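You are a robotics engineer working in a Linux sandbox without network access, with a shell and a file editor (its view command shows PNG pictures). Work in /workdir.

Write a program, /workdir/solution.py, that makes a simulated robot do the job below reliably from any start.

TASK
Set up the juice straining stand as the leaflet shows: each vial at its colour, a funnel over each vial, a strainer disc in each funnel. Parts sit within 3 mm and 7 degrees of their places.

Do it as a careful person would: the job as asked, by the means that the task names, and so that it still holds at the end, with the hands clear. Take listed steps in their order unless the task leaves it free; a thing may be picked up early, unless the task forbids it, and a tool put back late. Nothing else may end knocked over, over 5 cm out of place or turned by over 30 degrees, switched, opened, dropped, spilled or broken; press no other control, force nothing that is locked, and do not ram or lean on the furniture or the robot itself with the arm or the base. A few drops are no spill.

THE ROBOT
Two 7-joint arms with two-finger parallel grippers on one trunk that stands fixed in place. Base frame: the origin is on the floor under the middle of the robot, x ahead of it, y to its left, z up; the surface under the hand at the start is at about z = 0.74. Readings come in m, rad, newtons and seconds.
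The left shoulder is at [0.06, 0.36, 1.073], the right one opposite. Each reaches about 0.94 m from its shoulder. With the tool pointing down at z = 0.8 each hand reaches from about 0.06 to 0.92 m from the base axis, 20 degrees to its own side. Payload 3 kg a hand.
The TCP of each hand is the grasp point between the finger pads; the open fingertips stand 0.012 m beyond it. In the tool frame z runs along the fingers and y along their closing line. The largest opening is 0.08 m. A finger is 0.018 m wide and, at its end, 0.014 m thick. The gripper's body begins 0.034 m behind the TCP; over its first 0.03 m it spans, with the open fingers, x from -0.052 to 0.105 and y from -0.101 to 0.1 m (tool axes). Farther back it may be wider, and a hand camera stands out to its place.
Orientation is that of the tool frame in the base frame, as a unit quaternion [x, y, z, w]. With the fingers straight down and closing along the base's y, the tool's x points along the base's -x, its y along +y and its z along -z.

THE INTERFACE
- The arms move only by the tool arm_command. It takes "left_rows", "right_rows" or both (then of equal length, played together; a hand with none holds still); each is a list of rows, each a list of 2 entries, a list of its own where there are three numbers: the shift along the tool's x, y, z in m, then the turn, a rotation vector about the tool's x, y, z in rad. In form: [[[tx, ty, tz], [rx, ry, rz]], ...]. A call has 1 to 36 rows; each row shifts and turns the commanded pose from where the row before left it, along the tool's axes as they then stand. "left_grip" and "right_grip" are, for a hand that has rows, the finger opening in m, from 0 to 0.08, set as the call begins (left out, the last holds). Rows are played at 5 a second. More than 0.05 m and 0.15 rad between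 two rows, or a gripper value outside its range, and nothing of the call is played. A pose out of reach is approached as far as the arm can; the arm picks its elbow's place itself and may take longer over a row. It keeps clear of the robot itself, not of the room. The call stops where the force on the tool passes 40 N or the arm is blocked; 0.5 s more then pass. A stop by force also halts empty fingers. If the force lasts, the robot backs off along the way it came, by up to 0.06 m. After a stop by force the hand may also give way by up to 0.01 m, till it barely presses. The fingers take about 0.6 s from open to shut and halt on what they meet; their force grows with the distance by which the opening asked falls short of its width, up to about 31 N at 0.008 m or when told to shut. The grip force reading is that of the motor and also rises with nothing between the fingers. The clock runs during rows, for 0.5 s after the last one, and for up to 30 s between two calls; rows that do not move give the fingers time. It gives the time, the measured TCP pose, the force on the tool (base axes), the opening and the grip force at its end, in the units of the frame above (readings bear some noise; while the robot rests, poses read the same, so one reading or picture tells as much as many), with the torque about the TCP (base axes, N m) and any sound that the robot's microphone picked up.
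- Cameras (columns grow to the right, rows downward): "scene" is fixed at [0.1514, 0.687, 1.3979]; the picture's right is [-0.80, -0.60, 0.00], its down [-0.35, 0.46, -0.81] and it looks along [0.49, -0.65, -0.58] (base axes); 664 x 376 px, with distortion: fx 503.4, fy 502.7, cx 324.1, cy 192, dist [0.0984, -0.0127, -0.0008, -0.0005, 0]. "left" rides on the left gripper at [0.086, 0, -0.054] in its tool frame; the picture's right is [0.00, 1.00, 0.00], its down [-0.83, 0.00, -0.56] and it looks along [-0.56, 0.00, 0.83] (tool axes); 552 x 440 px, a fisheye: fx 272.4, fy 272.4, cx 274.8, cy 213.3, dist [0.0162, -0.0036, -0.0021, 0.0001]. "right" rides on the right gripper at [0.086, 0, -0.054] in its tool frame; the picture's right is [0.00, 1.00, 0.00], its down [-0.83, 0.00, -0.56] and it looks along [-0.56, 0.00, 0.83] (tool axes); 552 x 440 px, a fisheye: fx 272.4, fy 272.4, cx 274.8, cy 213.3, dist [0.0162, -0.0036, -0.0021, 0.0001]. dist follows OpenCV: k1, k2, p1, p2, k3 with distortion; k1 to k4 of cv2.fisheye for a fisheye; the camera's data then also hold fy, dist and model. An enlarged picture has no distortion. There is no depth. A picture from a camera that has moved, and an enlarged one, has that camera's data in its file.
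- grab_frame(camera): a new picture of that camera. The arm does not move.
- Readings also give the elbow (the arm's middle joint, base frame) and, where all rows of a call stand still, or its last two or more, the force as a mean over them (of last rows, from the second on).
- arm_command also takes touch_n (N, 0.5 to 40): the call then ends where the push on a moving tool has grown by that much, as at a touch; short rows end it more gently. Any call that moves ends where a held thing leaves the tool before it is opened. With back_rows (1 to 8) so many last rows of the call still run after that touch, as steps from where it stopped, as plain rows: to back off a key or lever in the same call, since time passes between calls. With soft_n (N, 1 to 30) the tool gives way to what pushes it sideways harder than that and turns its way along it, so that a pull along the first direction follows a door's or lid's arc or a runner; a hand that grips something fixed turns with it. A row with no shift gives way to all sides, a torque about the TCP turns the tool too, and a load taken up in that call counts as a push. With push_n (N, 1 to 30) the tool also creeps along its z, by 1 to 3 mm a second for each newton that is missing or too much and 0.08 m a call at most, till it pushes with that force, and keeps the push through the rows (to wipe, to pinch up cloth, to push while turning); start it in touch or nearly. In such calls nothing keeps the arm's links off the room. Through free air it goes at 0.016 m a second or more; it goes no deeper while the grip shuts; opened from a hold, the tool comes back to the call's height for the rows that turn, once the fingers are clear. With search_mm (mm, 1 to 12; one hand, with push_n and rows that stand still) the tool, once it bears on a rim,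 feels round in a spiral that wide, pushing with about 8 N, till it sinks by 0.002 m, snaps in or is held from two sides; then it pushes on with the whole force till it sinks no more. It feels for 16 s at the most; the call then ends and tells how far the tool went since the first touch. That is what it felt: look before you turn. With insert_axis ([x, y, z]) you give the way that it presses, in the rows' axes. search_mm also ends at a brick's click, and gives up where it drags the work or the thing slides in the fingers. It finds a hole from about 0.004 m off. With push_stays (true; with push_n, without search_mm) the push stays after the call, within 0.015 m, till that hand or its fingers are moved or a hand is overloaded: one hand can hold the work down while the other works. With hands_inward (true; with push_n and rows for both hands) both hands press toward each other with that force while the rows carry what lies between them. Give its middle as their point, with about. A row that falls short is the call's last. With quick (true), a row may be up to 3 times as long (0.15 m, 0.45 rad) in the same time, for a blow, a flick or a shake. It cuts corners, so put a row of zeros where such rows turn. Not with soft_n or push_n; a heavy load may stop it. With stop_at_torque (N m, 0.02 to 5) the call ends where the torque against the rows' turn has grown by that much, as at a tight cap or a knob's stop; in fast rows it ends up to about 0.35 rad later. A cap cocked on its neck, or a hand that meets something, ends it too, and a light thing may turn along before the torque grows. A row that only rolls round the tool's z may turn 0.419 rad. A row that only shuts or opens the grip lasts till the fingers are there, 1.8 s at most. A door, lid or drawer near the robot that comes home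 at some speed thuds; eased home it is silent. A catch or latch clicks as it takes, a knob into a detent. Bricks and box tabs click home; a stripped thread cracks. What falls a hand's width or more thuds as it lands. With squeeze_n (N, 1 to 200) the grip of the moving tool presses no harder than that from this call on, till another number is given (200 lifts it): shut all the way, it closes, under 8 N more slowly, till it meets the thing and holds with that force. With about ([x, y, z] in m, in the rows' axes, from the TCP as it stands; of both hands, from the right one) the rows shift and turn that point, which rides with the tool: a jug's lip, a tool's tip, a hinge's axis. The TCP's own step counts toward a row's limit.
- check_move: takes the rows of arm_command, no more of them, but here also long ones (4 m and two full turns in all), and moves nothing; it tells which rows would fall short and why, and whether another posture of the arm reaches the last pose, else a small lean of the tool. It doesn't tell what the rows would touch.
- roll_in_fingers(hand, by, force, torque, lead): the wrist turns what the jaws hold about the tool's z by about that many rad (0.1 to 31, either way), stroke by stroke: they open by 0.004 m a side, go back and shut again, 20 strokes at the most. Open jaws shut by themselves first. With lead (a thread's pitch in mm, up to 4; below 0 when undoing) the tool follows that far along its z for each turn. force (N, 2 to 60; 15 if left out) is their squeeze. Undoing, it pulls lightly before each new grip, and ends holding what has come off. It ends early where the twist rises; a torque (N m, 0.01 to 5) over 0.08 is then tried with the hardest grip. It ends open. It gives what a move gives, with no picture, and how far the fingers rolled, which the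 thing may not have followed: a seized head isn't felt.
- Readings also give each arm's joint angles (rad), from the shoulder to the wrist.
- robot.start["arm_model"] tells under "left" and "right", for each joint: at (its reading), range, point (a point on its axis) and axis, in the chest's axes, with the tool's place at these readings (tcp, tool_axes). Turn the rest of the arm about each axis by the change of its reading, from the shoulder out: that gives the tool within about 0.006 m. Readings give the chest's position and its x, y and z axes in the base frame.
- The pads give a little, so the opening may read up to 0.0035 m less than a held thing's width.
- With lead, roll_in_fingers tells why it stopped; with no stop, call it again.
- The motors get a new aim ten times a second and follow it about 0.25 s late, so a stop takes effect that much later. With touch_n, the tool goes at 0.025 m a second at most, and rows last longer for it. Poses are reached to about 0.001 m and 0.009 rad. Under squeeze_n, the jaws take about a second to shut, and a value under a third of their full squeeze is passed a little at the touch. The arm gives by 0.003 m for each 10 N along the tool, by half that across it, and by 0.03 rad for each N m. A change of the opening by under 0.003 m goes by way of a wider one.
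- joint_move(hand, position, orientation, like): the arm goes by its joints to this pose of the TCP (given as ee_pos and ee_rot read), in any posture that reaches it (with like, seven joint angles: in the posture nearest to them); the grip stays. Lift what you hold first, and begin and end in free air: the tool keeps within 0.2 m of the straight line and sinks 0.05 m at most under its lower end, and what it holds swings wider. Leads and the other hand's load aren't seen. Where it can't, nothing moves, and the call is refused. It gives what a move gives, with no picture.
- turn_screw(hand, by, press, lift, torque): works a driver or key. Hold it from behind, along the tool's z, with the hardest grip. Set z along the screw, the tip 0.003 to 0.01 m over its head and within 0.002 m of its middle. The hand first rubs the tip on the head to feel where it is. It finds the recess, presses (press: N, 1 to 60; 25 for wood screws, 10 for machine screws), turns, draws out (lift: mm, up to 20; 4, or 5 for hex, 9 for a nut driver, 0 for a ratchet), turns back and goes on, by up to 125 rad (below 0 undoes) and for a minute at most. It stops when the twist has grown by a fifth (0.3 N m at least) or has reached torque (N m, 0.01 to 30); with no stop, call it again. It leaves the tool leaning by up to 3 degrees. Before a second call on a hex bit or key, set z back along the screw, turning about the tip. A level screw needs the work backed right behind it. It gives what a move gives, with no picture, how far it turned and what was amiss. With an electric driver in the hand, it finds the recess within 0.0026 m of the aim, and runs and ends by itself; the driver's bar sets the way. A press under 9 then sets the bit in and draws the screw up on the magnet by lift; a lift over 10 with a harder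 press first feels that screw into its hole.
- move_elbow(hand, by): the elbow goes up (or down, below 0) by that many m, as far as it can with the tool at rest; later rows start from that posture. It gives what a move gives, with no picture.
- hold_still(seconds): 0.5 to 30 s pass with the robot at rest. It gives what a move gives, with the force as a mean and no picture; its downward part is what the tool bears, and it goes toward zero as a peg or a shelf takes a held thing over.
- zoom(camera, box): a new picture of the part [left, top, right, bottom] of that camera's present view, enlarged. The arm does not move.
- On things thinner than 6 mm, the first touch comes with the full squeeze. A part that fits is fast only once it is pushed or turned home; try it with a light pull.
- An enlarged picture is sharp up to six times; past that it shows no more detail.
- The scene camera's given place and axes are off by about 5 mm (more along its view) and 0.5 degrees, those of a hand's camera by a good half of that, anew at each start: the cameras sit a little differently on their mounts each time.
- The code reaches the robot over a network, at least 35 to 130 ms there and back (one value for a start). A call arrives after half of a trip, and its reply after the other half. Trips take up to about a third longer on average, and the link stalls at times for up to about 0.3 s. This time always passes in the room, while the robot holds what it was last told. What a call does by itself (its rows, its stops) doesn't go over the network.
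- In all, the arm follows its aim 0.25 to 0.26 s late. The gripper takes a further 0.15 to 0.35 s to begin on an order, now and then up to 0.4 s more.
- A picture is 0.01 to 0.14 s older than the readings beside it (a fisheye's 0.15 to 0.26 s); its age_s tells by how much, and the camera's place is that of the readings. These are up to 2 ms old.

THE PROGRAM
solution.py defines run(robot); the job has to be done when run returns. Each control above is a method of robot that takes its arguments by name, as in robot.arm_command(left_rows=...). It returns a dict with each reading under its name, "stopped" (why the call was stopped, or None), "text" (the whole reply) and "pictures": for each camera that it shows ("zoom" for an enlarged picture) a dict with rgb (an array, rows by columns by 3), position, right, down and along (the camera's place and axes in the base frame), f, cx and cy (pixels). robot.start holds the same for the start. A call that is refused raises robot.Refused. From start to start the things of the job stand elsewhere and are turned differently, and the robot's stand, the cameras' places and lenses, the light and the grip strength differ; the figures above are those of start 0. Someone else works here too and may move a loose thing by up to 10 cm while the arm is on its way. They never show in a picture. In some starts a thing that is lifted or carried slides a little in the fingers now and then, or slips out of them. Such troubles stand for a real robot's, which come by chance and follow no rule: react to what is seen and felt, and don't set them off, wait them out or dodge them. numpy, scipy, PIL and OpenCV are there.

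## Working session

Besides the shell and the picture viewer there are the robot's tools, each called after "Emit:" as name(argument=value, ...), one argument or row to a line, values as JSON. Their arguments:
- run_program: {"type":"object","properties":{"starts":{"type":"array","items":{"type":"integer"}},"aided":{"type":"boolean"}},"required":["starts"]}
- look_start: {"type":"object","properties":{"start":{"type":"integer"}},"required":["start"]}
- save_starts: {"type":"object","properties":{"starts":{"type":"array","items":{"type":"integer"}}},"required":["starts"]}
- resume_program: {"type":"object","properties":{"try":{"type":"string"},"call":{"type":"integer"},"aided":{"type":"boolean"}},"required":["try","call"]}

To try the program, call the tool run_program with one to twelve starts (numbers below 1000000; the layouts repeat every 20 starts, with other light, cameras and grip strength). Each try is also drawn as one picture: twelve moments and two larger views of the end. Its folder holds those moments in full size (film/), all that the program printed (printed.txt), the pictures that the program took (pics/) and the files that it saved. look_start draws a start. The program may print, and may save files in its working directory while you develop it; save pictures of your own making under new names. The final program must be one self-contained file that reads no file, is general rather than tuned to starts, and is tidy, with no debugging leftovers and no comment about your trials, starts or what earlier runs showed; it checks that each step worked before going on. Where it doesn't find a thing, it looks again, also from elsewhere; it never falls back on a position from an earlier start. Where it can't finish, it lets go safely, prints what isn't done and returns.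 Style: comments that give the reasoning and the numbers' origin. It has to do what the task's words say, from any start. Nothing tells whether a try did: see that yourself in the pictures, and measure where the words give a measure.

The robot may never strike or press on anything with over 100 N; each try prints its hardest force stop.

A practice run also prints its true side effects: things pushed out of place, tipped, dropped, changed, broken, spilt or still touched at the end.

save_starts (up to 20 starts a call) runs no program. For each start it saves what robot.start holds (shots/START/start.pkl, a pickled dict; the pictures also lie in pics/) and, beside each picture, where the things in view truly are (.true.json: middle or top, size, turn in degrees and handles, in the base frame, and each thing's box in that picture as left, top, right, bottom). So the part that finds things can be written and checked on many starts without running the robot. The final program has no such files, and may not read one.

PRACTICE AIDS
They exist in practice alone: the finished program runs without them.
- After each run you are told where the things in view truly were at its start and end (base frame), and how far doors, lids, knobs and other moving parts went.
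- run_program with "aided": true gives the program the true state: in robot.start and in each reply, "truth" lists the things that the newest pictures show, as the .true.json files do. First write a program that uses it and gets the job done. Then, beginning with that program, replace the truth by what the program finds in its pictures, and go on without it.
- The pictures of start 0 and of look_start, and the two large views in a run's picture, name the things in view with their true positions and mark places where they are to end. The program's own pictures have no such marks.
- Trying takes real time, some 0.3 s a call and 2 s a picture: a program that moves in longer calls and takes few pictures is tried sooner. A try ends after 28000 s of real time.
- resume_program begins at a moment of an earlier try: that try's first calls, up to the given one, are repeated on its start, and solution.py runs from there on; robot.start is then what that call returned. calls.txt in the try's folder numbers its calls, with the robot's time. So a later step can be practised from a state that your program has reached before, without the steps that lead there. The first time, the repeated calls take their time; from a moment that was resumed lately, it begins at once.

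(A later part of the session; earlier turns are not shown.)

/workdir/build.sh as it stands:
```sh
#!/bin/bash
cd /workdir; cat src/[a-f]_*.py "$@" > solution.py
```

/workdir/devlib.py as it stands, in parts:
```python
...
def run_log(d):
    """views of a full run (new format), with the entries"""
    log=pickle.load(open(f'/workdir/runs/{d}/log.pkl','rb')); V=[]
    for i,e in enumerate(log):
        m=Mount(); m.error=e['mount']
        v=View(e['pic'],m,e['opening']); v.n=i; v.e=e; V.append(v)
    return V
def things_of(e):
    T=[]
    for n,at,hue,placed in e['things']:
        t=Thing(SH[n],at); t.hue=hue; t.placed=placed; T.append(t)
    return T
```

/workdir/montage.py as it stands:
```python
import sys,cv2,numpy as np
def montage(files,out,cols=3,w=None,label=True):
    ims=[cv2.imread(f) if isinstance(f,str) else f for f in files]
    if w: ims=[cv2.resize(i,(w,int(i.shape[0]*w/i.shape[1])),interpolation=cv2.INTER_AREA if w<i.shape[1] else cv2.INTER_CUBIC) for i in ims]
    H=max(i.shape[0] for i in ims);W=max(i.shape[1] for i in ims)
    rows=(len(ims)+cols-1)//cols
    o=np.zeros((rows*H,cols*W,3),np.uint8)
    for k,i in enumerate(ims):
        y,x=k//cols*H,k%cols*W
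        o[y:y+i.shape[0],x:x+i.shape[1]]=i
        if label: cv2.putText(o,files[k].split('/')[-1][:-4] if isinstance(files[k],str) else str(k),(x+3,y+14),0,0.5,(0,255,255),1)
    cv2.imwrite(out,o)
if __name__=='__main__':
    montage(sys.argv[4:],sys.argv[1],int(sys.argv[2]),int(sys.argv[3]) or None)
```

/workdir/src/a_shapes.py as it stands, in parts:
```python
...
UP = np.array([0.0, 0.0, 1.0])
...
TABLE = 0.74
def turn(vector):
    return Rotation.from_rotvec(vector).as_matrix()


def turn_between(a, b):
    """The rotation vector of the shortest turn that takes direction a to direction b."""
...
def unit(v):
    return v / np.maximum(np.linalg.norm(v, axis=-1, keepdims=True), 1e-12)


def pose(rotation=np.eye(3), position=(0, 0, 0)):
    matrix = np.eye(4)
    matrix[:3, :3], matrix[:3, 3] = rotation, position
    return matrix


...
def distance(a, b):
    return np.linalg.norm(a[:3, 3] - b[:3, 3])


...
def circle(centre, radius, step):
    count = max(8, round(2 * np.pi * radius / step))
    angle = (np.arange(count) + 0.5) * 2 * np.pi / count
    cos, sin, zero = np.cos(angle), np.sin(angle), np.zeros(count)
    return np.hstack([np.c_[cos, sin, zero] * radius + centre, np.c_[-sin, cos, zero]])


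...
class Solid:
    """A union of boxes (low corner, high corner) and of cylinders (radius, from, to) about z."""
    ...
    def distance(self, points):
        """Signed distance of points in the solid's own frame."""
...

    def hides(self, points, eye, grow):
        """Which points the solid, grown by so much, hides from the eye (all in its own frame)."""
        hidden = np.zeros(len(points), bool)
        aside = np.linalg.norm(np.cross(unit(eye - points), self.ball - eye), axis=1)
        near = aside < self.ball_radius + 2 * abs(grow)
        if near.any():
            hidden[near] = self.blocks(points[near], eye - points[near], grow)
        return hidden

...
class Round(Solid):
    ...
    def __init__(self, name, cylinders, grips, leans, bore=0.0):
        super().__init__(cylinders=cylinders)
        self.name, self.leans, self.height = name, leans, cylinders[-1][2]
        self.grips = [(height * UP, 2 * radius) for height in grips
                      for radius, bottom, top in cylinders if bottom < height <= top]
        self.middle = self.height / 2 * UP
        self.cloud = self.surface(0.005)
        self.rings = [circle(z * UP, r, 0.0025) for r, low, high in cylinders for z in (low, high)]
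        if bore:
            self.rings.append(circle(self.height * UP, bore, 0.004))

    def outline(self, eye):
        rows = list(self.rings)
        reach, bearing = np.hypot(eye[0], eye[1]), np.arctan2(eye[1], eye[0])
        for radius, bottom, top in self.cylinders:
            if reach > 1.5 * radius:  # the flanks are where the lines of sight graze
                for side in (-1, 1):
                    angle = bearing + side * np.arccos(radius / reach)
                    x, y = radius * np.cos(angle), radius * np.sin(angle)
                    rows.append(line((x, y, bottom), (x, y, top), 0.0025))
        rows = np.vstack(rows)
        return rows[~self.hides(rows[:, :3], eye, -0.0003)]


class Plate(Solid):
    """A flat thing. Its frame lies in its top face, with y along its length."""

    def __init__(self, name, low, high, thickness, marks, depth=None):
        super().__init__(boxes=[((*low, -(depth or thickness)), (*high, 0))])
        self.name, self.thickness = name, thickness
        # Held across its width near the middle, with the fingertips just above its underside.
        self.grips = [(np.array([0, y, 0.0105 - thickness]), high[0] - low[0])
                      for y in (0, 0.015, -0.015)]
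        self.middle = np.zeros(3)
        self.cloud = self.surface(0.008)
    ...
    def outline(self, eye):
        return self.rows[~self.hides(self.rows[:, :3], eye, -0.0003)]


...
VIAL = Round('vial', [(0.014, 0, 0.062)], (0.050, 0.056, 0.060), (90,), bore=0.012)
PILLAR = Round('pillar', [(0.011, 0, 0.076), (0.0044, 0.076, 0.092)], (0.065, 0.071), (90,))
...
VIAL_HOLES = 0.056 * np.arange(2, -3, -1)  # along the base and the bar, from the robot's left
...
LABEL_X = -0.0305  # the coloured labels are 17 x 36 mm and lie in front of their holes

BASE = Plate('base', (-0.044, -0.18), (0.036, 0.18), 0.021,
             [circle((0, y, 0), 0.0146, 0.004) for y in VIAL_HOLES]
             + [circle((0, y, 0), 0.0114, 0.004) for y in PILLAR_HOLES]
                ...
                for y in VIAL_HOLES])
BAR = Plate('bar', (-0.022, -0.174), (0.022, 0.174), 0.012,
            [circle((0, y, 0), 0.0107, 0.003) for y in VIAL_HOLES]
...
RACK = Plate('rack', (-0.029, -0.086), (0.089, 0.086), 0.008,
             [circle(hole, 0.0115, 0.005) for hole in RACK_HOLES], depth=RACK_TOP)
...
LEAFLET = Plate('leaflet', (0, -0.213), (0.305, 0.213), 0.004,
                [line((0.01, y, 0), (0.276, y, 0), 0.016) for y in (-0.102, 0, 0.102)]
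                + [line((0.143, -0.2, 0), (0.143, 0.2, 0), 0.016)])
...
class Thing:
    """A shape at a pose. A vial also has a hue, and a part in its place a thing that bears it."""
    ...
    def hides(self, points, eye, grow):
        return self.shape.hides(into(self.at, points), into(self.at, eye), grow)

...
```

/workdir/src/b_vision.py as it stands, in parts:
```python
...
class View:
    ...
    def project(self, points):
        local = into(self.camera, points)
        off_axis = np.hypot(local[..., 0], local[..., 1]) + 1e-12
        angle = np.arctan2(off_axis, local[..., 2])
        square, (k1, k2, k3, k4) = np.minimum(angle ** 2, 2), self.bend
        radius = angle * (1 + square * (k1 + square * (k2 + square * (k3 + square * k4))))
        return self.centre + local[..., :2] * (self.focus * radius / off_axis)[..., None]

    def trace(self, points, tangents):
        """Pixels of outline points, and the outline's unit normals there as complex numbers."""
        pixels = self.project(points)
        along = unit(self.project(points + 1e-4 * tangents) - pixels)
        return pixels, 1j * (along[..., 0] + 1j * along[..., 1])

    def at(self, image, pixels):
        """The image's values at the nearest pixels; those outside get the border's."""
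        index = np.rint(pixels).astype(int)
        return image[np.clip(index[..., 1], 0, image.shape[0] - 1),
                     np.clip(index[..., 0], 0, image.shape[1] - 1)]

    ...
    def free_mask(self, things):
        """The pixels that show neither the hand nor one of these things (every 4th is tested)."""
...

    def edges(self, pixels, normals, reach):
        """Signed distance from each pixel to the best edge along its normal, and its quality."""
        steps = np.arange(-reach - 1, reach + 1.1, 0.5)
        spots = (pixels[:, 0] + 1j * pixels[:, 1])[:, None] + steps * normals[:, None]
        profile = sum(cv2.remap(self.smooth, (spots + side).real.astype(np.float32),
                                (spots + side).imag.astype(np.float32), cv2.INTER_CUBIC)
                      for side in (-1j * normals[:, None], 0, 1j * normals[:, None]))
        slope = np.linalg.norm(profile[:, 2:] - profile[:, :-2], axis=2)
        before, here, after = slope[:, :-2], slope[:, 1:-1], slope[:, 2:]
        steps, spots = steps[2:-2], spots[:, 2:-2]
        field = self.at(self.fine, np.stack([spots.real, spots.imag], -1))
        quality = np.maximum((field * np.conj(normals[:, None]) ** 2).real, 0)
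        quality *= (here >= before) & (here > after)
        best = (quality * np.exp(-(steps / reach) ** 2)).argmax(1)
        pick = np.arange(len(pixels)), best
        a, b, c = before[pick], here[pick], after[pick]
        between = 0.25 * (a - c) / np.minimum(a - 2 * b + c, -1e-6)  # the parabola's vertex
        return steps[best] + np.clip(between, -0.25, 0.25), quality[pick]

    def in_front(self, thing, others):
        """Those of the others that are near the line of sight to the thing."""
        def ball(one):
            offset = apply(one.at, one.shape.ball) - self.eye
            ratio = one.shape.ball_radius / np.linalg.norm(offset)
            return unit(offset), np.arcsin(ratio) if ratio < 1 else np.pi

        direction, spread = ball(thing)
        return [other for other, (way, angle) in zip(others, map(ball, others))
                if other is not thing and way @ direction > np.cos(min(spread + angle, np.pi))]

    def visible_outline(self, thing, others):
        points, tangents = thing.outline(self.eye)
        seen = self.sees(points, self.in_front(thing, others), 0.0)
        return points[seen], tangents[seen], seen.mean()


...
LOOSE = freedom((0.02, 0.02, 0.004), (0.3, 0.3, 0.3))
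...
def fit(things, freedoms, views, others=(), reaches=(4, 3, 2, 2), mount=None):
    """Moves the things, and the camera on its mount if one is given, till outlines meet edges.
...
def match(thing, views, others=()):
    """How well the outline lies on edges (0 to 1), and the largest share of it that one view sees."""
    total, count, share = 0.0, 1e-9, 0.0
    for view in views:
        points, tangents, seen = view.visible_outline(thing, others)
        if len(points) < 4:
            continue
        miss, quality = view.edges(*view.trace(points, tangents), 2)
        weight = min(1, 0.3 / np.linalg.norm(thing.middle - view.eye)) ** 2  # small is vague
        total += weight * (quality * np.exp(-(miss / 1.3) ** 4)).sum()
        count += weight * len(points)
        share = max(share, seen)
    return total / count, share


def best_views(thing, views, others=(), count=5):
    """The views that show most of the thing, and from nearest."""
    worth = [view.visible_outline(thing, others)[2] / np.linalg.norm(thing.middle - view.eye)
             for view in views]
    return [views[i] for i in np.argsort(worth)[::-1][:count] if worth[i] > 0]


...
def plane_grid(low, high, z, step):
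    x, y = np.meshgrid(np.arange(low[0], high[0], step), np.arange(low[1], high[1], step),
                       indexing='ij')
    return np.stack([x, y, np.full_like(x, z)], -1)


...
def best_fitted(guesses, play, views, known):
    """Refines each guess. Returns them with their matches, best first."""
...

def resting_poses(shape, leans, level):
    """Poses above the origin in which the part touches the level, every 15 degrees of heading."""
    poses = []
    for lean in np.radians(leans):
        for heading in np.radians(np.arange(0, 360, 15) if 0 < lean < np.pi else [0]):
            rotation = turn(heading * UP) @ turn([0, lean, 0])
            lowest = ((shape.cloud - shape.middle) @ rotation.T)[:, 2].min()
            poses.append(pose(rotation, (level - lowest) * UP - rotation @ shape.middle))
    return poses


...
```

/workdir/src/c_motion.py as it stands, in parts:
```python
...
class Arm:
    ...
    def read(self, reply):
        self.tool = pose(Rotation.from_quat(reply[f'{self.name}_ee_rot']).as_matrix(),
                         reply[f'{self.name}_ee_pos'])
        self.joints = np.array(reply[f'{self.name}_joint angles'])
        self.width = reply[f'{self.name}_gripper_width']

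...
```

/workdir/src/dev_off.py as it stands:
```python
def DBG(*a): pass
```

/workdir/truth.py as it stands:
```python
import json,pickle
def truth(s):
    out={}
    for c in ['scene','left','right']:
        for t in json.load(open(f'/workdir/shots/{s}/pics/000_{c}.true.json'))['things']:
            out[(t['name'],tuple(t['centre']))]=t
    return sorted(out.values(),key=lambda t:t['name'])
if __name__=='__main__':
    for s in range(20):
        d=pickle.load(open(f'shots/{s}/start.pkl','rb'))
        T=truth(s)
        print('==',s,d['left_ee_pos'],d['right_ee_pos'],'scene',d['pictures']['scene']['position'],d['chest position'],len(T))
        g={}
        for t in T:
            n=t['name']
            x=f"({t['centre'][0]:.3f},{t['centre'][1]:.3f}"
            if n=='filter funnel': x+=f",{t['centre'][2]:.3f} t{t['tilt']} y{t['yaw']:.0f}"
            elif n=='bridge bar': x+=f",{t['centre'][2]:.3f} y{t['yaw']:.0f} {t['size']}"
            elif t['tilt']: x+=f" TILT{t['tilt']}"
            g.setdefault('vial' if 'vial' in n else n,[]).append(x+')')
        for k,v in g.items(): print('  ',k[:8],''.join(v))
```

View /workdir/view/a.png

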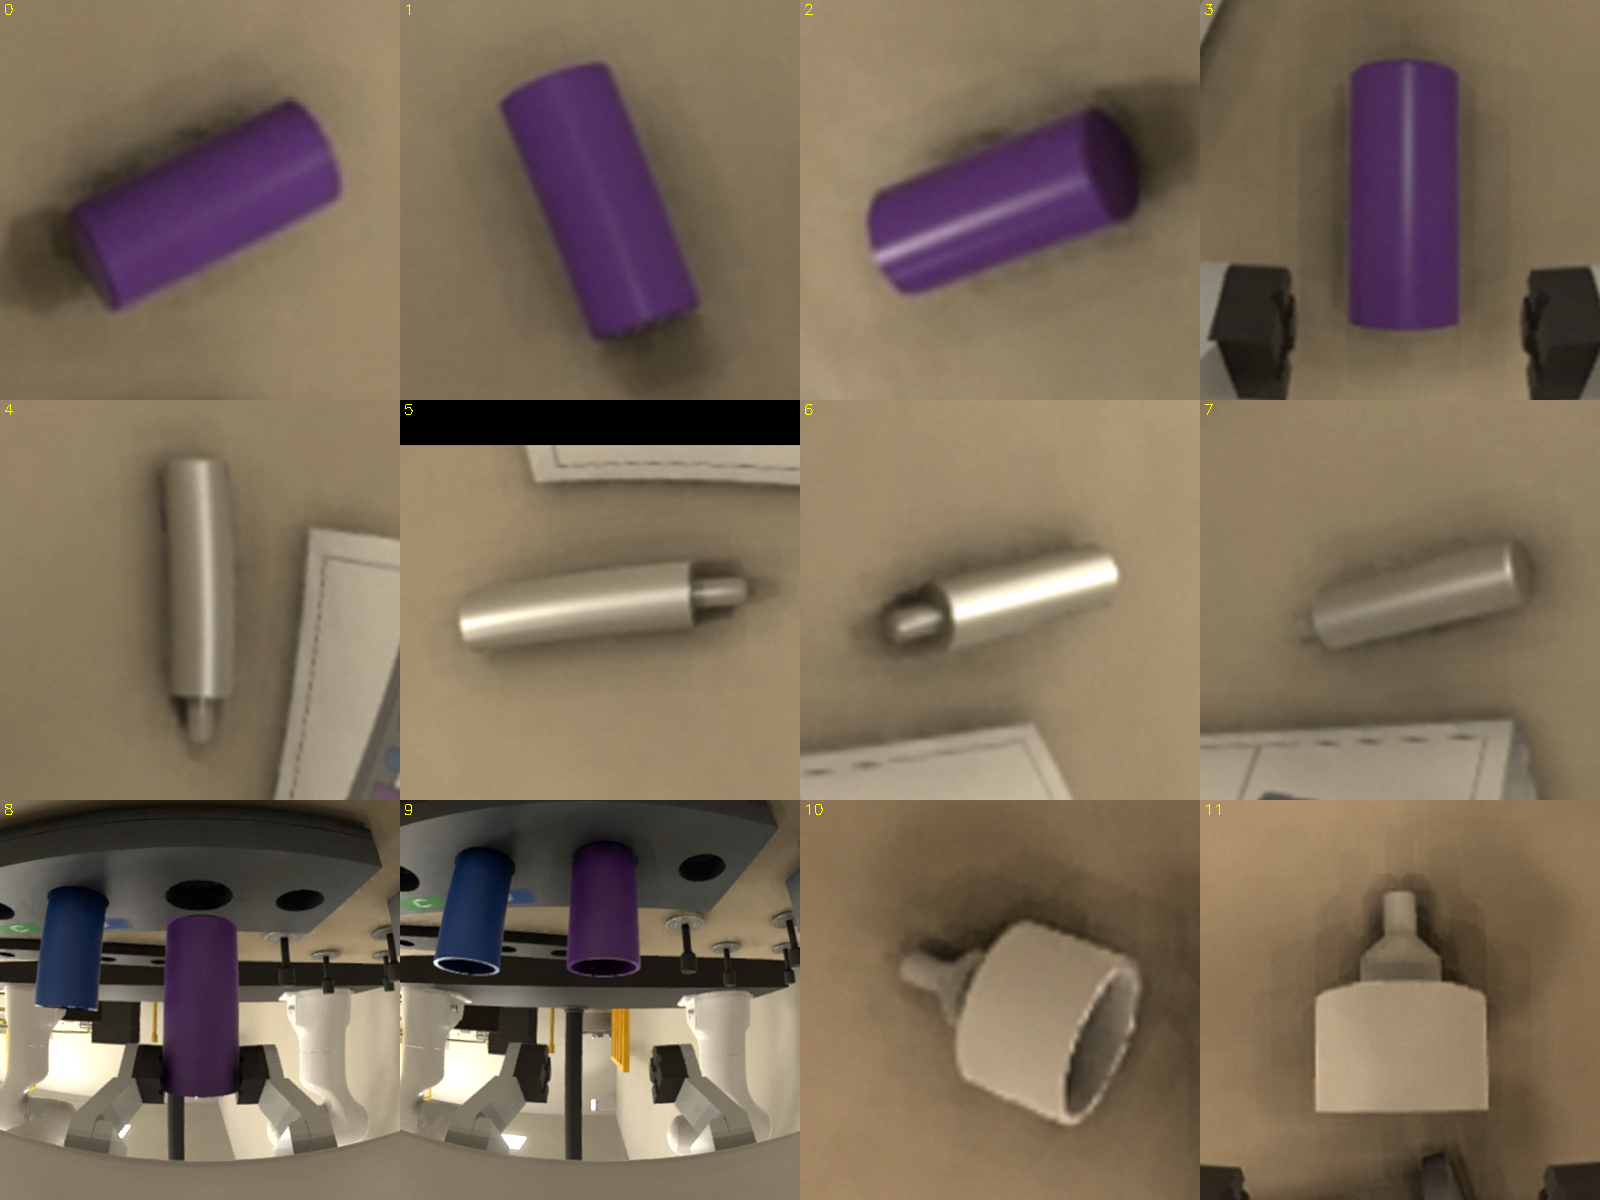

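```bash
cd /workdir; cp -r src src_v1; python - <<'EOF'
import re
p='src/a_shapes.py'; s=open(p).read()
s=s.replace('''        if bore:
            self.rings.append(circle(self.height * UP, bore, 0.004))

''','''        if bore:
            self.rings.append(circle(self.height * UP, bore, 0.004))
        # 40 rows of the outline as seen from 0.3 m off, every 5 degrees from the axis.
        outlines = [self.outline(self.middle + turn([0, angle, 0]) @ (0.3 * UP))
                    for angle in np.radians(np.arange(0, 181, 5))]
        self.sketches = np.array([rows[np.arange(40) * len(rows) // 40] for rows in outlines])

''')
s=s.replace('''        return rows[~self.hides(rows[:, :3], eye, -0.0003)]


class Plate''','''        return rows[~self.hides(rows[:, :3], eye, -0.0003)]

    def sketch(self, middles, axes, eye):
        """The points and tangents of rough outlines, for many poses at once."""
        sight = unit(eye - middles)
        cosine = (sight * axes).sum(1, keepdims=True)
        across = unit(sight - cosine * axes)
        frames = np.stack([across, np.cross(axes, across), axes], 1)
        rows = self.sketches[np.rint(np.degrees(np.arccos(cosine[:, 0])) / 5).astype(int)]
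        return middles[:, None] + (rows[..., :3] - self.middle) @ frames, rows[..., 3:] @ frames


class Plate''')
s=s.replace('''BAR = Plate(''','''LABELS = Solid([((LABEL_X - 0.0085, y - 0.018, 0), (LABEL_X + 0.0085, y + 0.018, 0))
                for y in VIAL_HOLES])
BAR = Plate(''',1)
s=s.replace('''
BASE = Plate('base', (-0.044, -0.18), (0.036, 0.18), 0.021,''','''
BASE = Plate('base', (-0.044, -0.18), (0.036, 0.18), 0.021,''')
open(p,'w').write(s)

p='src/b_vision.py'; s=open(p).read()
i=s.index('def resting_poses')
s=s[:i]+'''def polish(thing, views, known, hops=14):
    """Fits it from guesses strewn round it, end for end too, and keeps the best. Returns its match.

    One fit alone may lock on to a highlight or a shadow that runs beside the true edge.
    """
    views, chance = best_views(thing, views, known), np.random.default_rng(0)
    best = match(thing, views, known)[0]
    for hop in range(hops):
        flip = turn([np.pi * (hop % 4 == 0 and isinstance(thing.shape, Round)), 0, 0])
        rotation = turn(chance.normal(0, 0.1, 3)) @ thing.at[:3, :3] @ flip
        middle = thing.middle + chance.normal(0, (0.004, 0.004, 0.002))
        guess = Thing(thing.shape, pose(rotation, middle - rotation @ thing.shape.middle))
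        fit([guess], [LOOSE], views, known, (7, 5, 4, 3, 2, 2))
        score = match(guess, views, known)[0]
        if score > best:
            best, thing.at = score, guess.at
    return best


def directions(shape, leans):
    """Axes at these leans (degrees), so dense that the part's ends lie 6 mm apart."""
    axes = []
    for lean in np.radians(leans):
        count = max(1, round(np.pi * shape.height * np.sin(lean) / 0.006))
        axes.append(turn(np.arange(count)[:, None] * 2 * np.pi / count * UP)
                    @ turn([0, lean, 0]) @ UP)
    return np.vstack(axes)


class Search:
    """Looks for round parts in cubes of space that show edges which no known thing explains.

    Without plates it looks for parts that rest on the table. With them it looks at all heights,
    and on those plates too.
    """

    TILE = 0.03  # within a cube an outline looks the same, so it is only shifted in the picture

    def __init__(self, views, centres, known, plates=()):
        self.views, self.level = views, not plates
        self.masks = [view.unexplained(known, plates) for view in views]
        self.fields = [view.coarse * mask for view, mask in zip(views, self.masks)]
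        steps = np.arange(-self.TILE / 2, self.TILE / 2, 0.0025)
        self.cells = np.array(list(product(steps, steps, [0] if self.level else steps[1::2])))
        probes = 1.6 * self.TILE * (np.random.default_rng(0).random((200, 3)) - 0.5)
        seen, busy, weights = [], [], []
        for view, mask, field in zip(views, self.masks, self.fields):
            pixels = view.project(centres[:, None] + probes * [1, 1, 0.5])
            edges = view.at(field, pixels)
            seen.append(view.at(mask, pixels).mean(1))
            # Edges that all run one way, like the table's, cancel in the second term.
            busy.append(np.abs(edges).mean(1) - 0.7 * np.abs(edges.mean(1)))
            weights.append(np.minimum(1, 0.3 / np.linalg.norm(centres - view.eye, axis=1)) ** 2)
        ranked = []
        for centre, share, edgy, weight in zip(centres, *map(np.transpose, (seen, busy, weights))):
            best = [i for i in np.argsort(-weight * share)[:4] if share[i] > 0.2]
            interest = edgy[best].sum() / (share[best].sum() + 0.5)
            if interest > 0.08:  # bare table stays under this
                ranked.append((interest, centre, [(i, weight[i]) for i in best]))
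        self.tiles = [entry[1:] for entry in sorted(ranked, key=lambda entry: -entry[0])]

    def scores(self, shape, middles, axes, chosen):
        """How well the outline lies on edges, for each pose (rows) moved to each cell (columns)."""
        total, cover = 0, 30.0  # so that a few outline points cannot score well alone
        for i, weight in chosen:
            view, field, mask = self.views[i], self.fields[i], self.masks[i]
            pixels, normals = view.trace(*shape.sketch(middles, axes, view.eye))
            shifts = view.project(middles[0] + self.cells) - view.project(middles[0])
            stride = np.array([1, field.shape[1]])
            pixels = np.clip(np.rint(pixels), 0, np.array(field.shape[::-1]) - 1).astype(int)
            # The edges are blurred by 2 px, so shifts that close together share a look-up.
            shifts, cell = np.unique(2 * np.rint(shifts / 2).astype(int) @ stride,
                                     return_inverse=True)
            spots = (pixels @ stride)[:, None] + shifts[:, None]
            along = field.take(spots, mode='clip') @ np.conj(normals[..., None]).astype('F') ** 2
            total += weight * along[:, cell, 0].real
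            cover += weight * mask.take(spots, mode='clip').sum(2)[:, cell]
        return total / cover

    def guesses(self, shape, leans, tiles, count):
        """The best-scoring poses in so many of the busiest cubes, without near twins."""
        axes = directions(shape, leans)
        heights = TABLE - ((shape.cloud - shape.middle) @ unit(
            np.c_[np.hypot(axes[:, 0], axes[:, 1]), 0 * axes[:, 0], axes[:, 2]]).T).min(0)
        peaks = []
        for centre, chosen in self.tiles[:tiles]:
            middles = np.tile(centre, (len(axes), 1))
            if self.level:
                middles[:, 2] = heights
            for first in range(0, len(axes), 100):
                part = slice(first, first + 100)
                scores = self.scores(shape, middles[part], axes[part], chosen)
                peaks += zip(scores.max(1), middles[part] + self.cells[scores.argmax(1)], axes[part])
        kept = []
        for score, middle, axis in sorted(peaks, key=lambda peak: -peak[0]):
            if score < 0.15 or len(kept) == count:
                break
            near = [(np.linalg.norm(middle - other.middle), axis @ other.axis) for other in kept]
            if (not any(apart < 0.007 and cosine > 0.92 for apart, cosine in near)
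                    and sum(apart < 0.04 for apart, _ in near) < 8):  # one spot must not take all
                rotation = turn(turn_between(UP, axis))
                kept.append(Thing(shape, pose(rotation, middle - rotation @ shape.middle)))
        return kept
'''
s=s.replace('''    def edges(self, pixels''','''    def unexplained(self, things, plates):
        """The free mask, with the faces of these plates free too but for their own edges."""
        mask = self.free_mask([thing for thing in things if thing not in plates]).astype(np.uint8)
        for plate in plates:
            points, tangents, _ = self.visible_outline(plate, plates)
            strokes = self.project(np.stack([points - 0.008 * tangents, points + 0.008 * tangents], 1))
            cv2.polylines(mask, list(np.rint(strokes).astype(np.int32)), False, 0, 7)
        return (mask > 0) & self.usable

    def edges(self, pixels''')
open(p,'w').write(s)
EOF
./build.sh src/dev_off.py
cat > t12.py <<'EOF'
from devlib import *
V=run_log('011_start25')
def test(views,shape,P,solid):
    T=things_of(views[-1].e)
    base=T[0]; low,high=base.middle[:2] + (-0.19, -0.58), base.middle[:2] + (0.36, 0.6)
    t=time.time()
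    if solid:
        C=np.vstack([plane_grid(low,high,z,.03).reshape(-1,3) for z in TABLE+.015+.03*np.arange(5)])
        C=C[(np.min([t.distance(C) for t in T if t.shape is not LEAFLET],0)<.05)|(np.linalg.norm(C-P,axis=1)<.08)]
        S=Search(views,C,T+[Thing(LABELS,base.at)],[t for t in T if t.shape in (BASE,BAR,RACK)])
        leans=np.linspace(0,180,round(np.pi*shape.height/2/.006)+1)
    else:
        C=plane_grid(low,high,TABLE+.015,.03).reshape(-1,3); S=Search(views,C,T); leans=shape.leans
    print('tiles',len(C),len(S.tiles),round(time.time()-t,1),[i for i,(tile,_) in enumerate(S.tiles) if np.abs(tile-P).max()<.018])
    t=time.time(); g=S.guesses(shape,leans,60 if solid else 250,40); print('guess',round(time.time()-t,1),[i for i,x in enumerate(g) if np.linalg.norm(x.middle-P)<.015])
    t=time.time(); sc=best_fitted(g,LOOSE,views,T); print('fit',round(time.time()-t,1))
    seen=[]
    for th,s in sc:
        if any(np.linalg.norm(th.middle-m)<.03 for m in seen): continue
        seen.append(th.middle); t=time.time(); s2=polish(th,views,T)
        print('   ',th.middle,th.axis,round(s,2),round(s2,2),round(time.time()-t,1))
        if len(seen)==3: break
for solid in (0,1):
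  for views in (V[35:38],V[35:42],V[35:50]): test(views,PILLAR,np.array([.70,.295,.751]),solid)
  test(V[22:25],VIAL,np.array([.678,.298,.754]),solid)
EOF
export OMP_NUM_THREADS=1 OPENBLAS_NUM_THREADS=1; python t12.py
```

```text
tiles 760 160 0.6 [16, 21]
guess 1.7 [0, 6, 33]
fit 6.7
    [ 0.526 -0.003  0.738] [-0.017 -0.991  0.131] 0.7 0.93 1.2
    [0.524 0.183 0.751] [-0.004 -1.     0.003] 0.69 0.76 1.5
    [0.424 0.178 0.732] [ 0.195  0.968 -0.16 ] 0.66 0.68 1.0
tiles 760 188 0.9 [4, 20]
guess 2.5 [5, 32]
fit 7.1
    [ 0.38  -0.043  0.729] [0.22  0.934 0.282] 0.6 0.97 1.5
    [0.593 0.08  0.741] [ 0.002 -1.     0.001] 0.5 0.53 3.0
    [ 0.382 -0.033  0.747] [0.23  0.973 0.016] 0.49 0.53 2.4
tiles 760 265 1.7 [21, 31]
guess 3.2 [2]
fit 5.8
    [0.699 0.295 0.751] [ 0.207 -0.978 -0.003] 0.55 0.52 2.2
    [0.593 0.093 0.743] [-0.012 -0.998 -0.062] 0.5 0.48 2.3
    [ 0.381 -0.037  0.747] [0.229 0.967 0.111] 0.46 0.46 1.6
tiles 760 148 0.3 [7]
guess 0.6 [0, 1, 9, 13, 16, 20]
fit 3.6
    [0.678 0.298 0.753] [-0.444  0.896 -0.004] 0.78 0.78 1.0
    [ 0.581 -0.044  0.748] [-0.007 -1.    -0.009] 0.48 0.52 1.1
    [0.544 0.201 0.745] [-0.993  0.011  0.119] 0.48 0.94 0.7
tiles 770 320 0.3 [39, 52]
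guess 7.5 [0, 1, 5, 7]
fit 3.5
    [0.584 0.108 0.726] [0.035 0.953 0.3  ] 0.54 0.76 0.7
    [0.701 0.295 0.75 ] [ 0.197 -0.98   0.002] 0.52 0.59 0.9
    [0.354 0.071 0.766] [-0.298 -0.675 -0.676] 0.48 0.48 1.0
tiles 766 376 0.6 [10, 38]
guess 15.6 [0, 3, 4, 8]
fit 7.3
    [0.593 0.122 0.742] [ 0.004 -1.     0.019] 0.54 0.56 2.0
    [0.593 0.072 0.741] [-0.002 -1.    -0.006] 0.52 0.53 2.3
    [0.7   0.295 0.751] [ 0.2   -0.98  -0.009] 0.52 0.52 1.8
tiles 767 570 1.3 [20, 61]
guess 19.9 [0, 2, 4, 9, 13]
fit 8.0
    [ 0.591 -0.186  0.738] [ 0.163 -0.635 -0.755] 0.42 0.43 3.3
    [0.7   0.295 0.75 ] [ 0.196 -0.98   0.015] 0.42 0.55 2.6
    [ 0.539 -0.225  0.755] [ 0.075  0.992 -0.102] 0.4 0.57 3.1
tiles 840 260 0.5 [7]
guess 6.3 [0, 1, 2, 3, 4, 5, 6, 8]
fit 5.2
    [0.498 0.36  0.77 ] [-0.011  0.013 -1.   ] 0.82 0.82 1.7
    [0.678 0.298 0.753] [-0.444  0.896 -0.005] 0.78 0.79 1.7
    [0.398 0.172 0.797] [-0.746 -0.19  -0.638] 0.7 0.7 0.7
```

```bash
cd /workdir; cat > t13.py <<'EOF'
from devlib import *
V=run_log('011_start25')
P=np.array([.7005,.295,.751]); R=turn(turn_between(UP,unit(np.array([.2,-.98,0]))))
t=Thing(PILLAR,pose(R,P-R@PILLAR.middle)); ims=[]
for v in (V[36],V[37],V[40],V[44]):
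    T=things_of(v.e); fit([t],[LOOSE],[v],T,(2,2)); print(match(t,[v],T),t.middle)
    p,tg,_=v.visible_outline(t,T); px,n=v.trace(p,tg); miss,q=v.edges(px,n,2); q=q*np.exp(-(miss/1.3)**4)
    c=v.project(P).astype(int); k=5; x0,y0=max(c[0]-60,0),max(c[1]-60,0)
    im=cv2.resize(np.clip(v.rgb[y0:y0+120,x0:x0+120,::-1]*1.3,0,255).astype(np.uint8),None,fx=k,fy=k,interpolation=cv2.INTER_CUBIC)
    for (x,y),qq in zip((px-[x0,y0]+.5)*k-.5,q): cv2.circle(im,(int(x),int(y)),2,(0,int(255*qq),int(255*(1-qq))),-1)
    ims.append(im)
montage(ims,'view/a.png',2)
EOF
export OMP_NUM_THREADS=1 OPENBLAS_NUM_THREADS=1; python t13.py
```

```text
(np.float64(0.6630723312498266), np.float64(1.0)) [0.702 0.295 0.748]
(np.float64(0.6219509792680402), np.float64(1.0)) [0.701 0.296 0.746]
(np.float64(0.28634542687000886), np.float64(1.0)) [0.701 0.298 0.745]
(np.float64(0.6074746181600859), np.float64(1.0)) [0.702 0.294 0.739]
```

View /workdir/view/a.png

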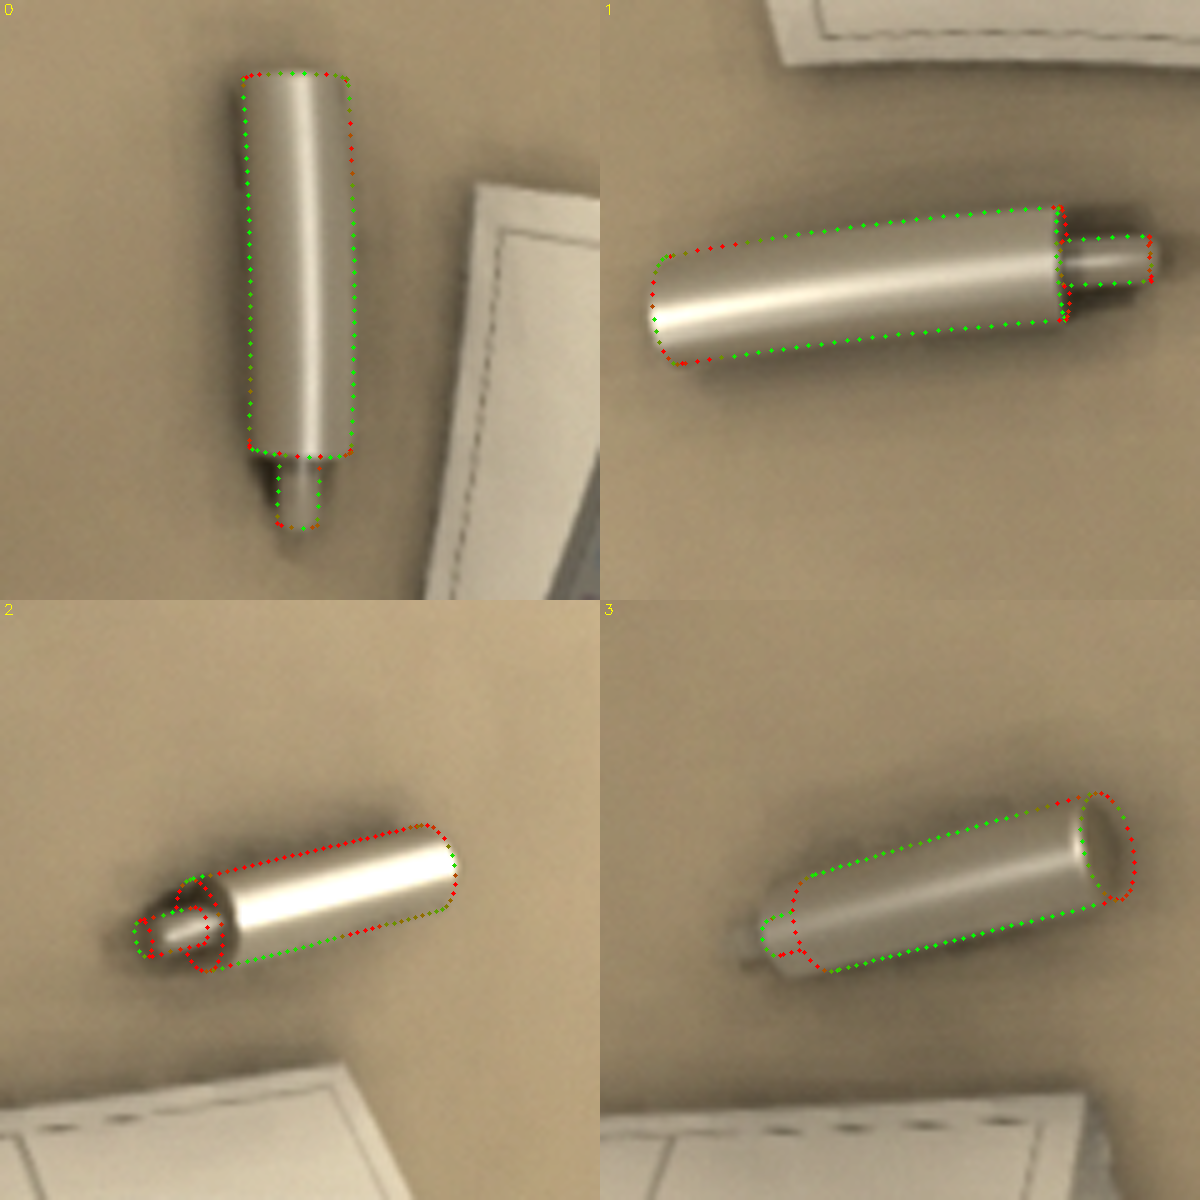

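```bash
cd /workdir; python - <<'EOF'
p='src/b_vision.py'; s=open(p).read()
i=s.index('def polish(')
s=s[:i]+'''def directions(shape, leans):
    """Axes at these leans (degrees), so dense that the part's ends lie 6 mm apart."""
    axes = []
    for lean in np.radians(leans):
        count = max(1, round(np.pi * shape.height * np.sin(lean) / 0.006))
        headings = turn(np.arange(count)[:, None] * 2 * np.pi / count * UP)
        axes.append(headings @ turn([0, lean, 0]) @ UP)
    return np.vstack(axes)


class Search:
    """Looks for round parts in cubes of space that show edges which no known thing explains."""

    CUBE = 0.03  # within a cube an outline looks the same, so it is only shifted in the picture

    def __init__(self, views, known):
        self.views, self.known = views, known
        self.masks = {view: view.unexplained(known) for view in views}

    def busy(self, centres):
        """The cubes with such edges, busiest first, each with the views that show it best."""
        probes = self.CUBE * np.random.default_rng(0).uniform(-0.8, 0.8, (200, 3)) * (1, 1, 0.5)
        seen, busy, weights = [], [], []
        for view, mask in self.masks.items():
            pixels = view.project(centres[:, None] + probes)
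            free = view.at(mask, pixels)
            edges = view.at(view.coarse, pixels) * free
            seen.append(free.mean(1))
            # Edges that all run one way, like the table's, cancel in the second term.
            busy.append(np.abs(edges).mean(1) - 0.7 * np.abs(edges.mean(1)))
            weights.append(view.sharpness(centres))
        ranked = []
        for centre, share, edgy, weight in zip(centres, *map(np.transpose, (seen, busy, weights))):
            best = [i for i in np.argsort(-weight * share)[:4] if share[i] > 0.2]
            interest = edgy[best].sum() / (share[best].sum() + 0.5)
            if interest > 0.08:  # bare table stays under this
                ranked.append((interest, centre, [self.views[i] for i in best]))
        return [entry[1:] for entry in sorted(ranked, key=lambda entry: -entry[0])]

    def scores(self, shape, middles, axes, cells, views):
        """How well the outline lies on edges, for each pose (rows) moved to each cell (columns)."""
        total, cover = 0, 30.0  # so that a few outline points cannot score well alone
        for view in views:
            mask, weight = self.masks[view], view.sharpness(middles[0])
            pixels, normals = view.trace(*shape.sketch(middles, axes, view.eye))
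            pixels = np.clip(np.rint(pixels), 0, np.array(mask.shape[::-1]) - 1).astype(int)
            shifts = view.project(middles[0] + cells) - view.project(middles[0])
            # The edges are blurred by 2 px, so shifts that close together share a look-up.
            stride = np.array([1, mask.shape[1]])
            shifts, cell = np.unique(2 * np.rint(shifts / 2).astype(int) @ stride,
                                     return_inverse=True)
            spots = (pixels @ stride)[:, None] + shifts[:, None]
            free = mask.take(spots, mode='clip')
            edges = view.coarse.take(spots, mode='clip') * free
            along = edges @ np.conj(normals[..., None]).astype(np.complex64) ** 2
            total += weight * along[:, cell, 0].real
            cover += weight * free.sum(2)[:, cell]
        return total / cover

    def guesses(self, shape, cubes, count, leans=None):
        """The best-scoring poses in these cubes, without near twins.

        With leans the part rests on the table; without, it may lie any way and at any height.
        """
        steps = np.arange(-self.CUBE / 2, self.CUBE / 2, 0.0025)
        cells = np.array(list(product(steps, steps, [0] if leans else steps[1::2])))
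        axes = directions(shape, leans or np.linspace(0, 180, round(shape.height / 0.0038) + 1))
        upward = np.c_[np.hypot(axes[:, 0], axes[:, 1]), np.zeros(len(axes)), axes[:, 2]]
        heights = TABLE - ((shape.cloud - shape.middle) @ upward.T).min(0)
        peaks = []
        for (centre, views), first in product(cubes, range(0, len(axes), 100)):
            some = axes[first:first + 100]
            middles = np.tile(centre, (len(some), 1))
            if leans:
                middles[:, 2] = heights[first:first + 100]
            scores = self.scores(shape, middles, some, cells, views)
            peaks += zip(scores.max(1), middles + cells[scores.argmax(1)], some)
        kept = []
        for score, middle, axis in sorted(peaks, key=lambda peak: -peak[0]):
            if score < 0.15 or len(kept) == count:
                break
            near = [(np.linalg.norm(middle - other.middle), axis @ other.axis) for other in kept]
            if (not any(apart < 0.007 and cosine > 0.92 for apart, cosine in near)
                    and sum(apart < 0.04 for apart, _ in near) < 12):  # one spot must not take all
                rotation = turn(turn_between(UP, axis))
                guess = Thing(shape, pose(rotation, middle - rotation @ shape.middle))
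                if guess.can_rest(self.known, 0.01):
                    kept.append(guess)
        return kept

    def rate(self, thing, views):
        """Like match, but on unexplained edges alone, and less if under 60 % of it is in sight."""
        total = count = whole = 1e-9
        for view in views:
            points, tangents, share = view.visible_outline(thing, self.known)
            if len(points) >= 4:
                free = view.at(self.masks[view], view.project(points))
                weight = view.sharpness(thing.middle)
                total += weight * view.support(points, tangents) @ free
                count += weight * free.sum()
                whole += weight * len(points) / share
        return total / max(count, 0.6 * whole) * (total > 1) * thing.can_rest(self.known, 0.004)

    def refine(self, guess, play):
        views = best_views(guess, self.views, self.known)
        fit([guess], [play], views[:3], self.known, (6, 5, 4, 3))
        if self.rate(guess, views) > 0.3:
            fit([guess], [play], views, self.known, (3, 2, 2))
        return self.rate(guess, views)

    def polish(self, thing, score):
        """Fits it again from guesses strewn round it, end for end too. Returns the best match.

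        One fit alone may lock on to a highlight or a shadow that runs beside the true edge.
        """
        chance = np.random.default_rng(0)
        for flip in (0, 1, 0, 0) * 3:
            rotation = turn(chance.normal(0, 0.1, 3)) @ thing.at[:3, :3] @ turn([flip * np.pi, 0, 0])
            middle = thing.middle + chance.normal(0, (0.004, 0.004, 0.002))
            guess = Thing(thing.shape, pose(rotation, middle - rotation @ thing.shape.middle))
            if (better := self.refine(guess, LOOSE)) > score:
                score, thing.at = better, guess.at
        return score

    def best(self, guesses, play, count):
        """So many of the guesses, refined and from different spots, with their matches."""
        kept = []
        for score, i in sorted((-self.refine(guess, play), i) for i, guess in enumerate(guesses)):
            guess = guesses[i]
            if len(kept) < count and -score > 0.3 and all(
                    np.linalg.norm(guess.middle - other.middle) > 0.025 for other, _ in kept):
                kept.append((guess, self.polish(guess, -score) if play is LOOSE else -score))
        return sorted(kept, key=lambda pair: -pair[1])
'''
a=s.index('    def unexplained(self'); b=s.index('    def edges(self, pixels')
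s=s[:a]+'''    def unexplained(self, things):
        """The pixels whose edges are none of these things'. Plain plates explain only their own."""
        plates = [thing for thing in things if thing.shape in (BASE, BAR, RACK)]
        rest = [thing for thing in things if thing not in plates]
        rest += [Thing(LABELS, plate.at) for plate in plates if plate.shape is BASE]
        mask = self.free_mask(rest).astype(np.uint8)
        for plate in plates:
            points, tangents, _ = self.visible_outline(plate, plates)
            strokes = self.project(points[:, None] + tangents[:, None] * [[-0.008], [0.008]])
            cv2.polylines(mask, list(np.rint(strokes).astype(np.int32)), False, 0, 7)
        return (mask > 0) & self.usable

    def sharpness(self, points):
        """The weight of this view: things beyond 0.3 m are small in it, and so are vague."""
        return np.minimum(1, 0.3 / np.linalg.norm(points - self.eye, axis=-1)) ** 2

'''+s[b:]
s=s.replace('''    def in_front(self''','''    def support(self, points, tangents):
        """For each outline point, the quality of an edge that runs within about 1.3 px of it."""
        miss, quality = self.edges(*self.trace(points, tangents), 2)
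        return quality * np.exp(-(miss / 1.3) ** 4)

    def in_front(self''')
s=s.replace('''        miss, quality = view.edges(*view.trace(points, tangents), 2)
        weight = min(1, 0.3 / np.linalg.norm(thing.middle - view.eye)) ** 2  # small is vague
        total += weight * (quality * np.exp(-(miss / 1.3) ** 4)).sum()
''','''        weight = view.sharpness(thing.middle)
        total += weight * view.support(points, tangents).sum()
''')
open(p,'w').write(s)
p='src/a_shapes.py'; s=open(p).read()
s=s.replace('''    def hides(self, points, eye, grow):
        return self.shape''','''    def can_rest(self, others, slack):
        """Whether it touches the table or one of the others, and is mostly outside them."""
        cloud = self.cloud
        height = cloud[:, 2].min() - TABLE
        gaps = np.min([other.distance(cloud) for other in others], 0)
        return height > -slack and min(height, gaps.min()) < slack and np.mean(gaps < -slack) < 0.25

    def hides(self, points, eye, grow):
        return self.shape''')
open(p,'w').write(s)
EOF
./build.sh src/dev_off.py
cat > t12.py <<'EOF'
from devlib import *
V=run_log('011_start25')
def test(views,shape,P,solid):
    T=things_of(views[-1].e)
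    base=T[0]; low,high=base.middle[:2] + (-0.19, -0.58), base.middle[:2] + (0.36, 0.6)
    t=time.time(); S=Search(views,T)
    if solid:
        C=np.vstack([plane_grid(low,high,z,.03).reshape(-1,3) for z in TABLE+.015+.03*np.arange(5)])
        C=C[(np.min([t.distance(C) for t in T if t.shape is not LEAFLET],0)<.04)|(np.linalg.norm(C-P,axis=1)<.08)]
    else:
        C=plane_grid(low,high,TABLE+.015,.03).reshape(-1,3)
    cubes=S.busy(C)
    print('tiles',len(C),len(cubes),round(time.time()-t,1),[i for i,(tile,_) in enumerate(cubes) if np.abs(tile-P).max()<.018],end=' ')
    t=time.time(); g=S.guesses(shape,cubes[:60 if solid else 250],40,None if solid else shape.leans); print('guess',round(time.time()-t,1),[i for i,x in enumerate(g) if np.linalg.norm(x.middle-P)<.015],end=' ')
    t=time.time(); sc=S.best(g,LOOSE,3); print('fit',round(time.time()-t,1))
    for th,s in sc: print('   ',th.middle,th.axis,round(s,2))
for solid in (0,1):
  for views in (V[35:38],V[35:42],V[35:50]): test(views,PILLAR,np.array([.70,.295,.751]),solid)
  test(V[22:25],VIAL,np.array([.678,.298,.754]),solid)
EOF
export OMP_NUM_THREADS=1 OPENBLAS_NUM_THREADS=1; python t12.py; cat t6.py
```

```text
tiles 760 166 0.7 [18, 23] guess 2.5 [0, 2, 12, 27] fit 11.7
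    [0.701 0.295 0.75 ] [ 0.196 -0.981  0.   ] 0.61
tiles 760 211 1.4 [8, 25] guess 4.5 [0, 1, 11] fit 17.0
    [0.687 0.309 0.753] [-0.245  0.968  0.05 ] 0.4
    [ 0.595 -0.001  0.766] [ 0.002 -1.    -0.015] 0.32
tiles 760 298 3.5 [24, 41] guess 9.0 [0, 8] fit 19.3
    [0.881 0.516 0.755] [ 0.186  0.98  -0.069] 0.58
    [0.7   0.295 0.75 ] [ 0.197 -0.98   0.016] 0.55
    [0.916 0.475 0.755] [ 0.99  -0.143  0.017] 0.47
tiles 760 169 0.5 [10] guess 2.0 [0, 1, 9, 12, 13, 15, 25, 28] fit 11.8
    [0.678 0.298 0.753] [-0.444  0.896 -0.005] 0.78
    [0.593 0.118 0.753] [-0.015 -1.     0.019] 0.31
tiles 638 288 0.5 [32, 42] guess 19.5 [0, 1, 5, 7, 11, 16] fit 11.7
    [0.701 0.295 0.75 ] [ 0.198 -0.98  -0.005] 0.61
    [0.684 0.31  0.768] [ 0.184  0.772 -0.608] 0.43
    [ 0.701 -0.124  0.768] [ 0.651 -0.625 -0.431] 0.33
tiles 638 343 1.1 [8, 32] guess 28.0 [0, 3, 5, 8, 9, 11, 12] fit 10.9
    [0.7   0.295 0.751] [ 0.201 -0.98  -0.011] 0.52
tiles 639 502 1.7 [19, 54] guess 28.6 [0, 2, 7] fit 7.9
    [0.699 0.295 0.751] [ 0.208 -0.978 -0.003] 0.53
tiles 692 233 0.3 [6] guess 6.3 [0, 1, 2, 3, 4, 5, 7, 8, 9, 10, 11, 15] fit 5.2
    [0.678 0.298 0.753] [-0.444  0.896 -0.004] 0.79
    [ 0.589 -0.169  0.778] [-0.57  -0.664 -0.485] 0.46
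from devlib import *
for s in map(int,sys.argv[1:]):
    V,m=survey_log(s); t0=time.time(); B=Bench()
    B.base,sc=find_plate(BASE,.761,V[:2],(.3,-.3),(.9,.4),np.arange(-40,41,2),[])
    for h in('left','right'): fit([B.base],[STANDING],[v for v in V if v.mount is m[h]],(),(8,6,4,3,2,2),m[h])
    B.read_labels(V); B.find_fixtures(V); t1=time.time(); B.dbg=[]
    B.find_parts(V,*B.area); T=true_things(s)
    o=''
    for p in B.parts:
        mid=p.middle-(0,0,.006) if p.shape is BAR else p.middle
        d,nm,t=min(((np.linalg.norm(c-mid),nm,t) for nm,c,t in T),key=lambda x:x[0])
        if p.lean>.1 or d>.002 and d<.02 or p.score<.58: o+=f' {p.shape.name}{p.middle} lean {np.degrees(p.lean):.0f} sc {p.score:.2f} d {d*1e3:.1f} true {t["tilt"] if d<.02 else "?"};'
    print(s,'lack',[x.name for x in B.lacking()],B.rack is not None,B.leaflet is not None,f't {t1-t0:.0f}+{time.time()-t1:.0f}',o,[(round(float(sc),2),round(np.degrees(g.lean))) for g,sc in B.dbg[:6]],flush=True)
    pickle.dump(([(t.shape.name,t.at,t.hue) for t in B.things],B.label_hues,m),open(f'/tmp/bench{s%20}.pkl','wb'))
```

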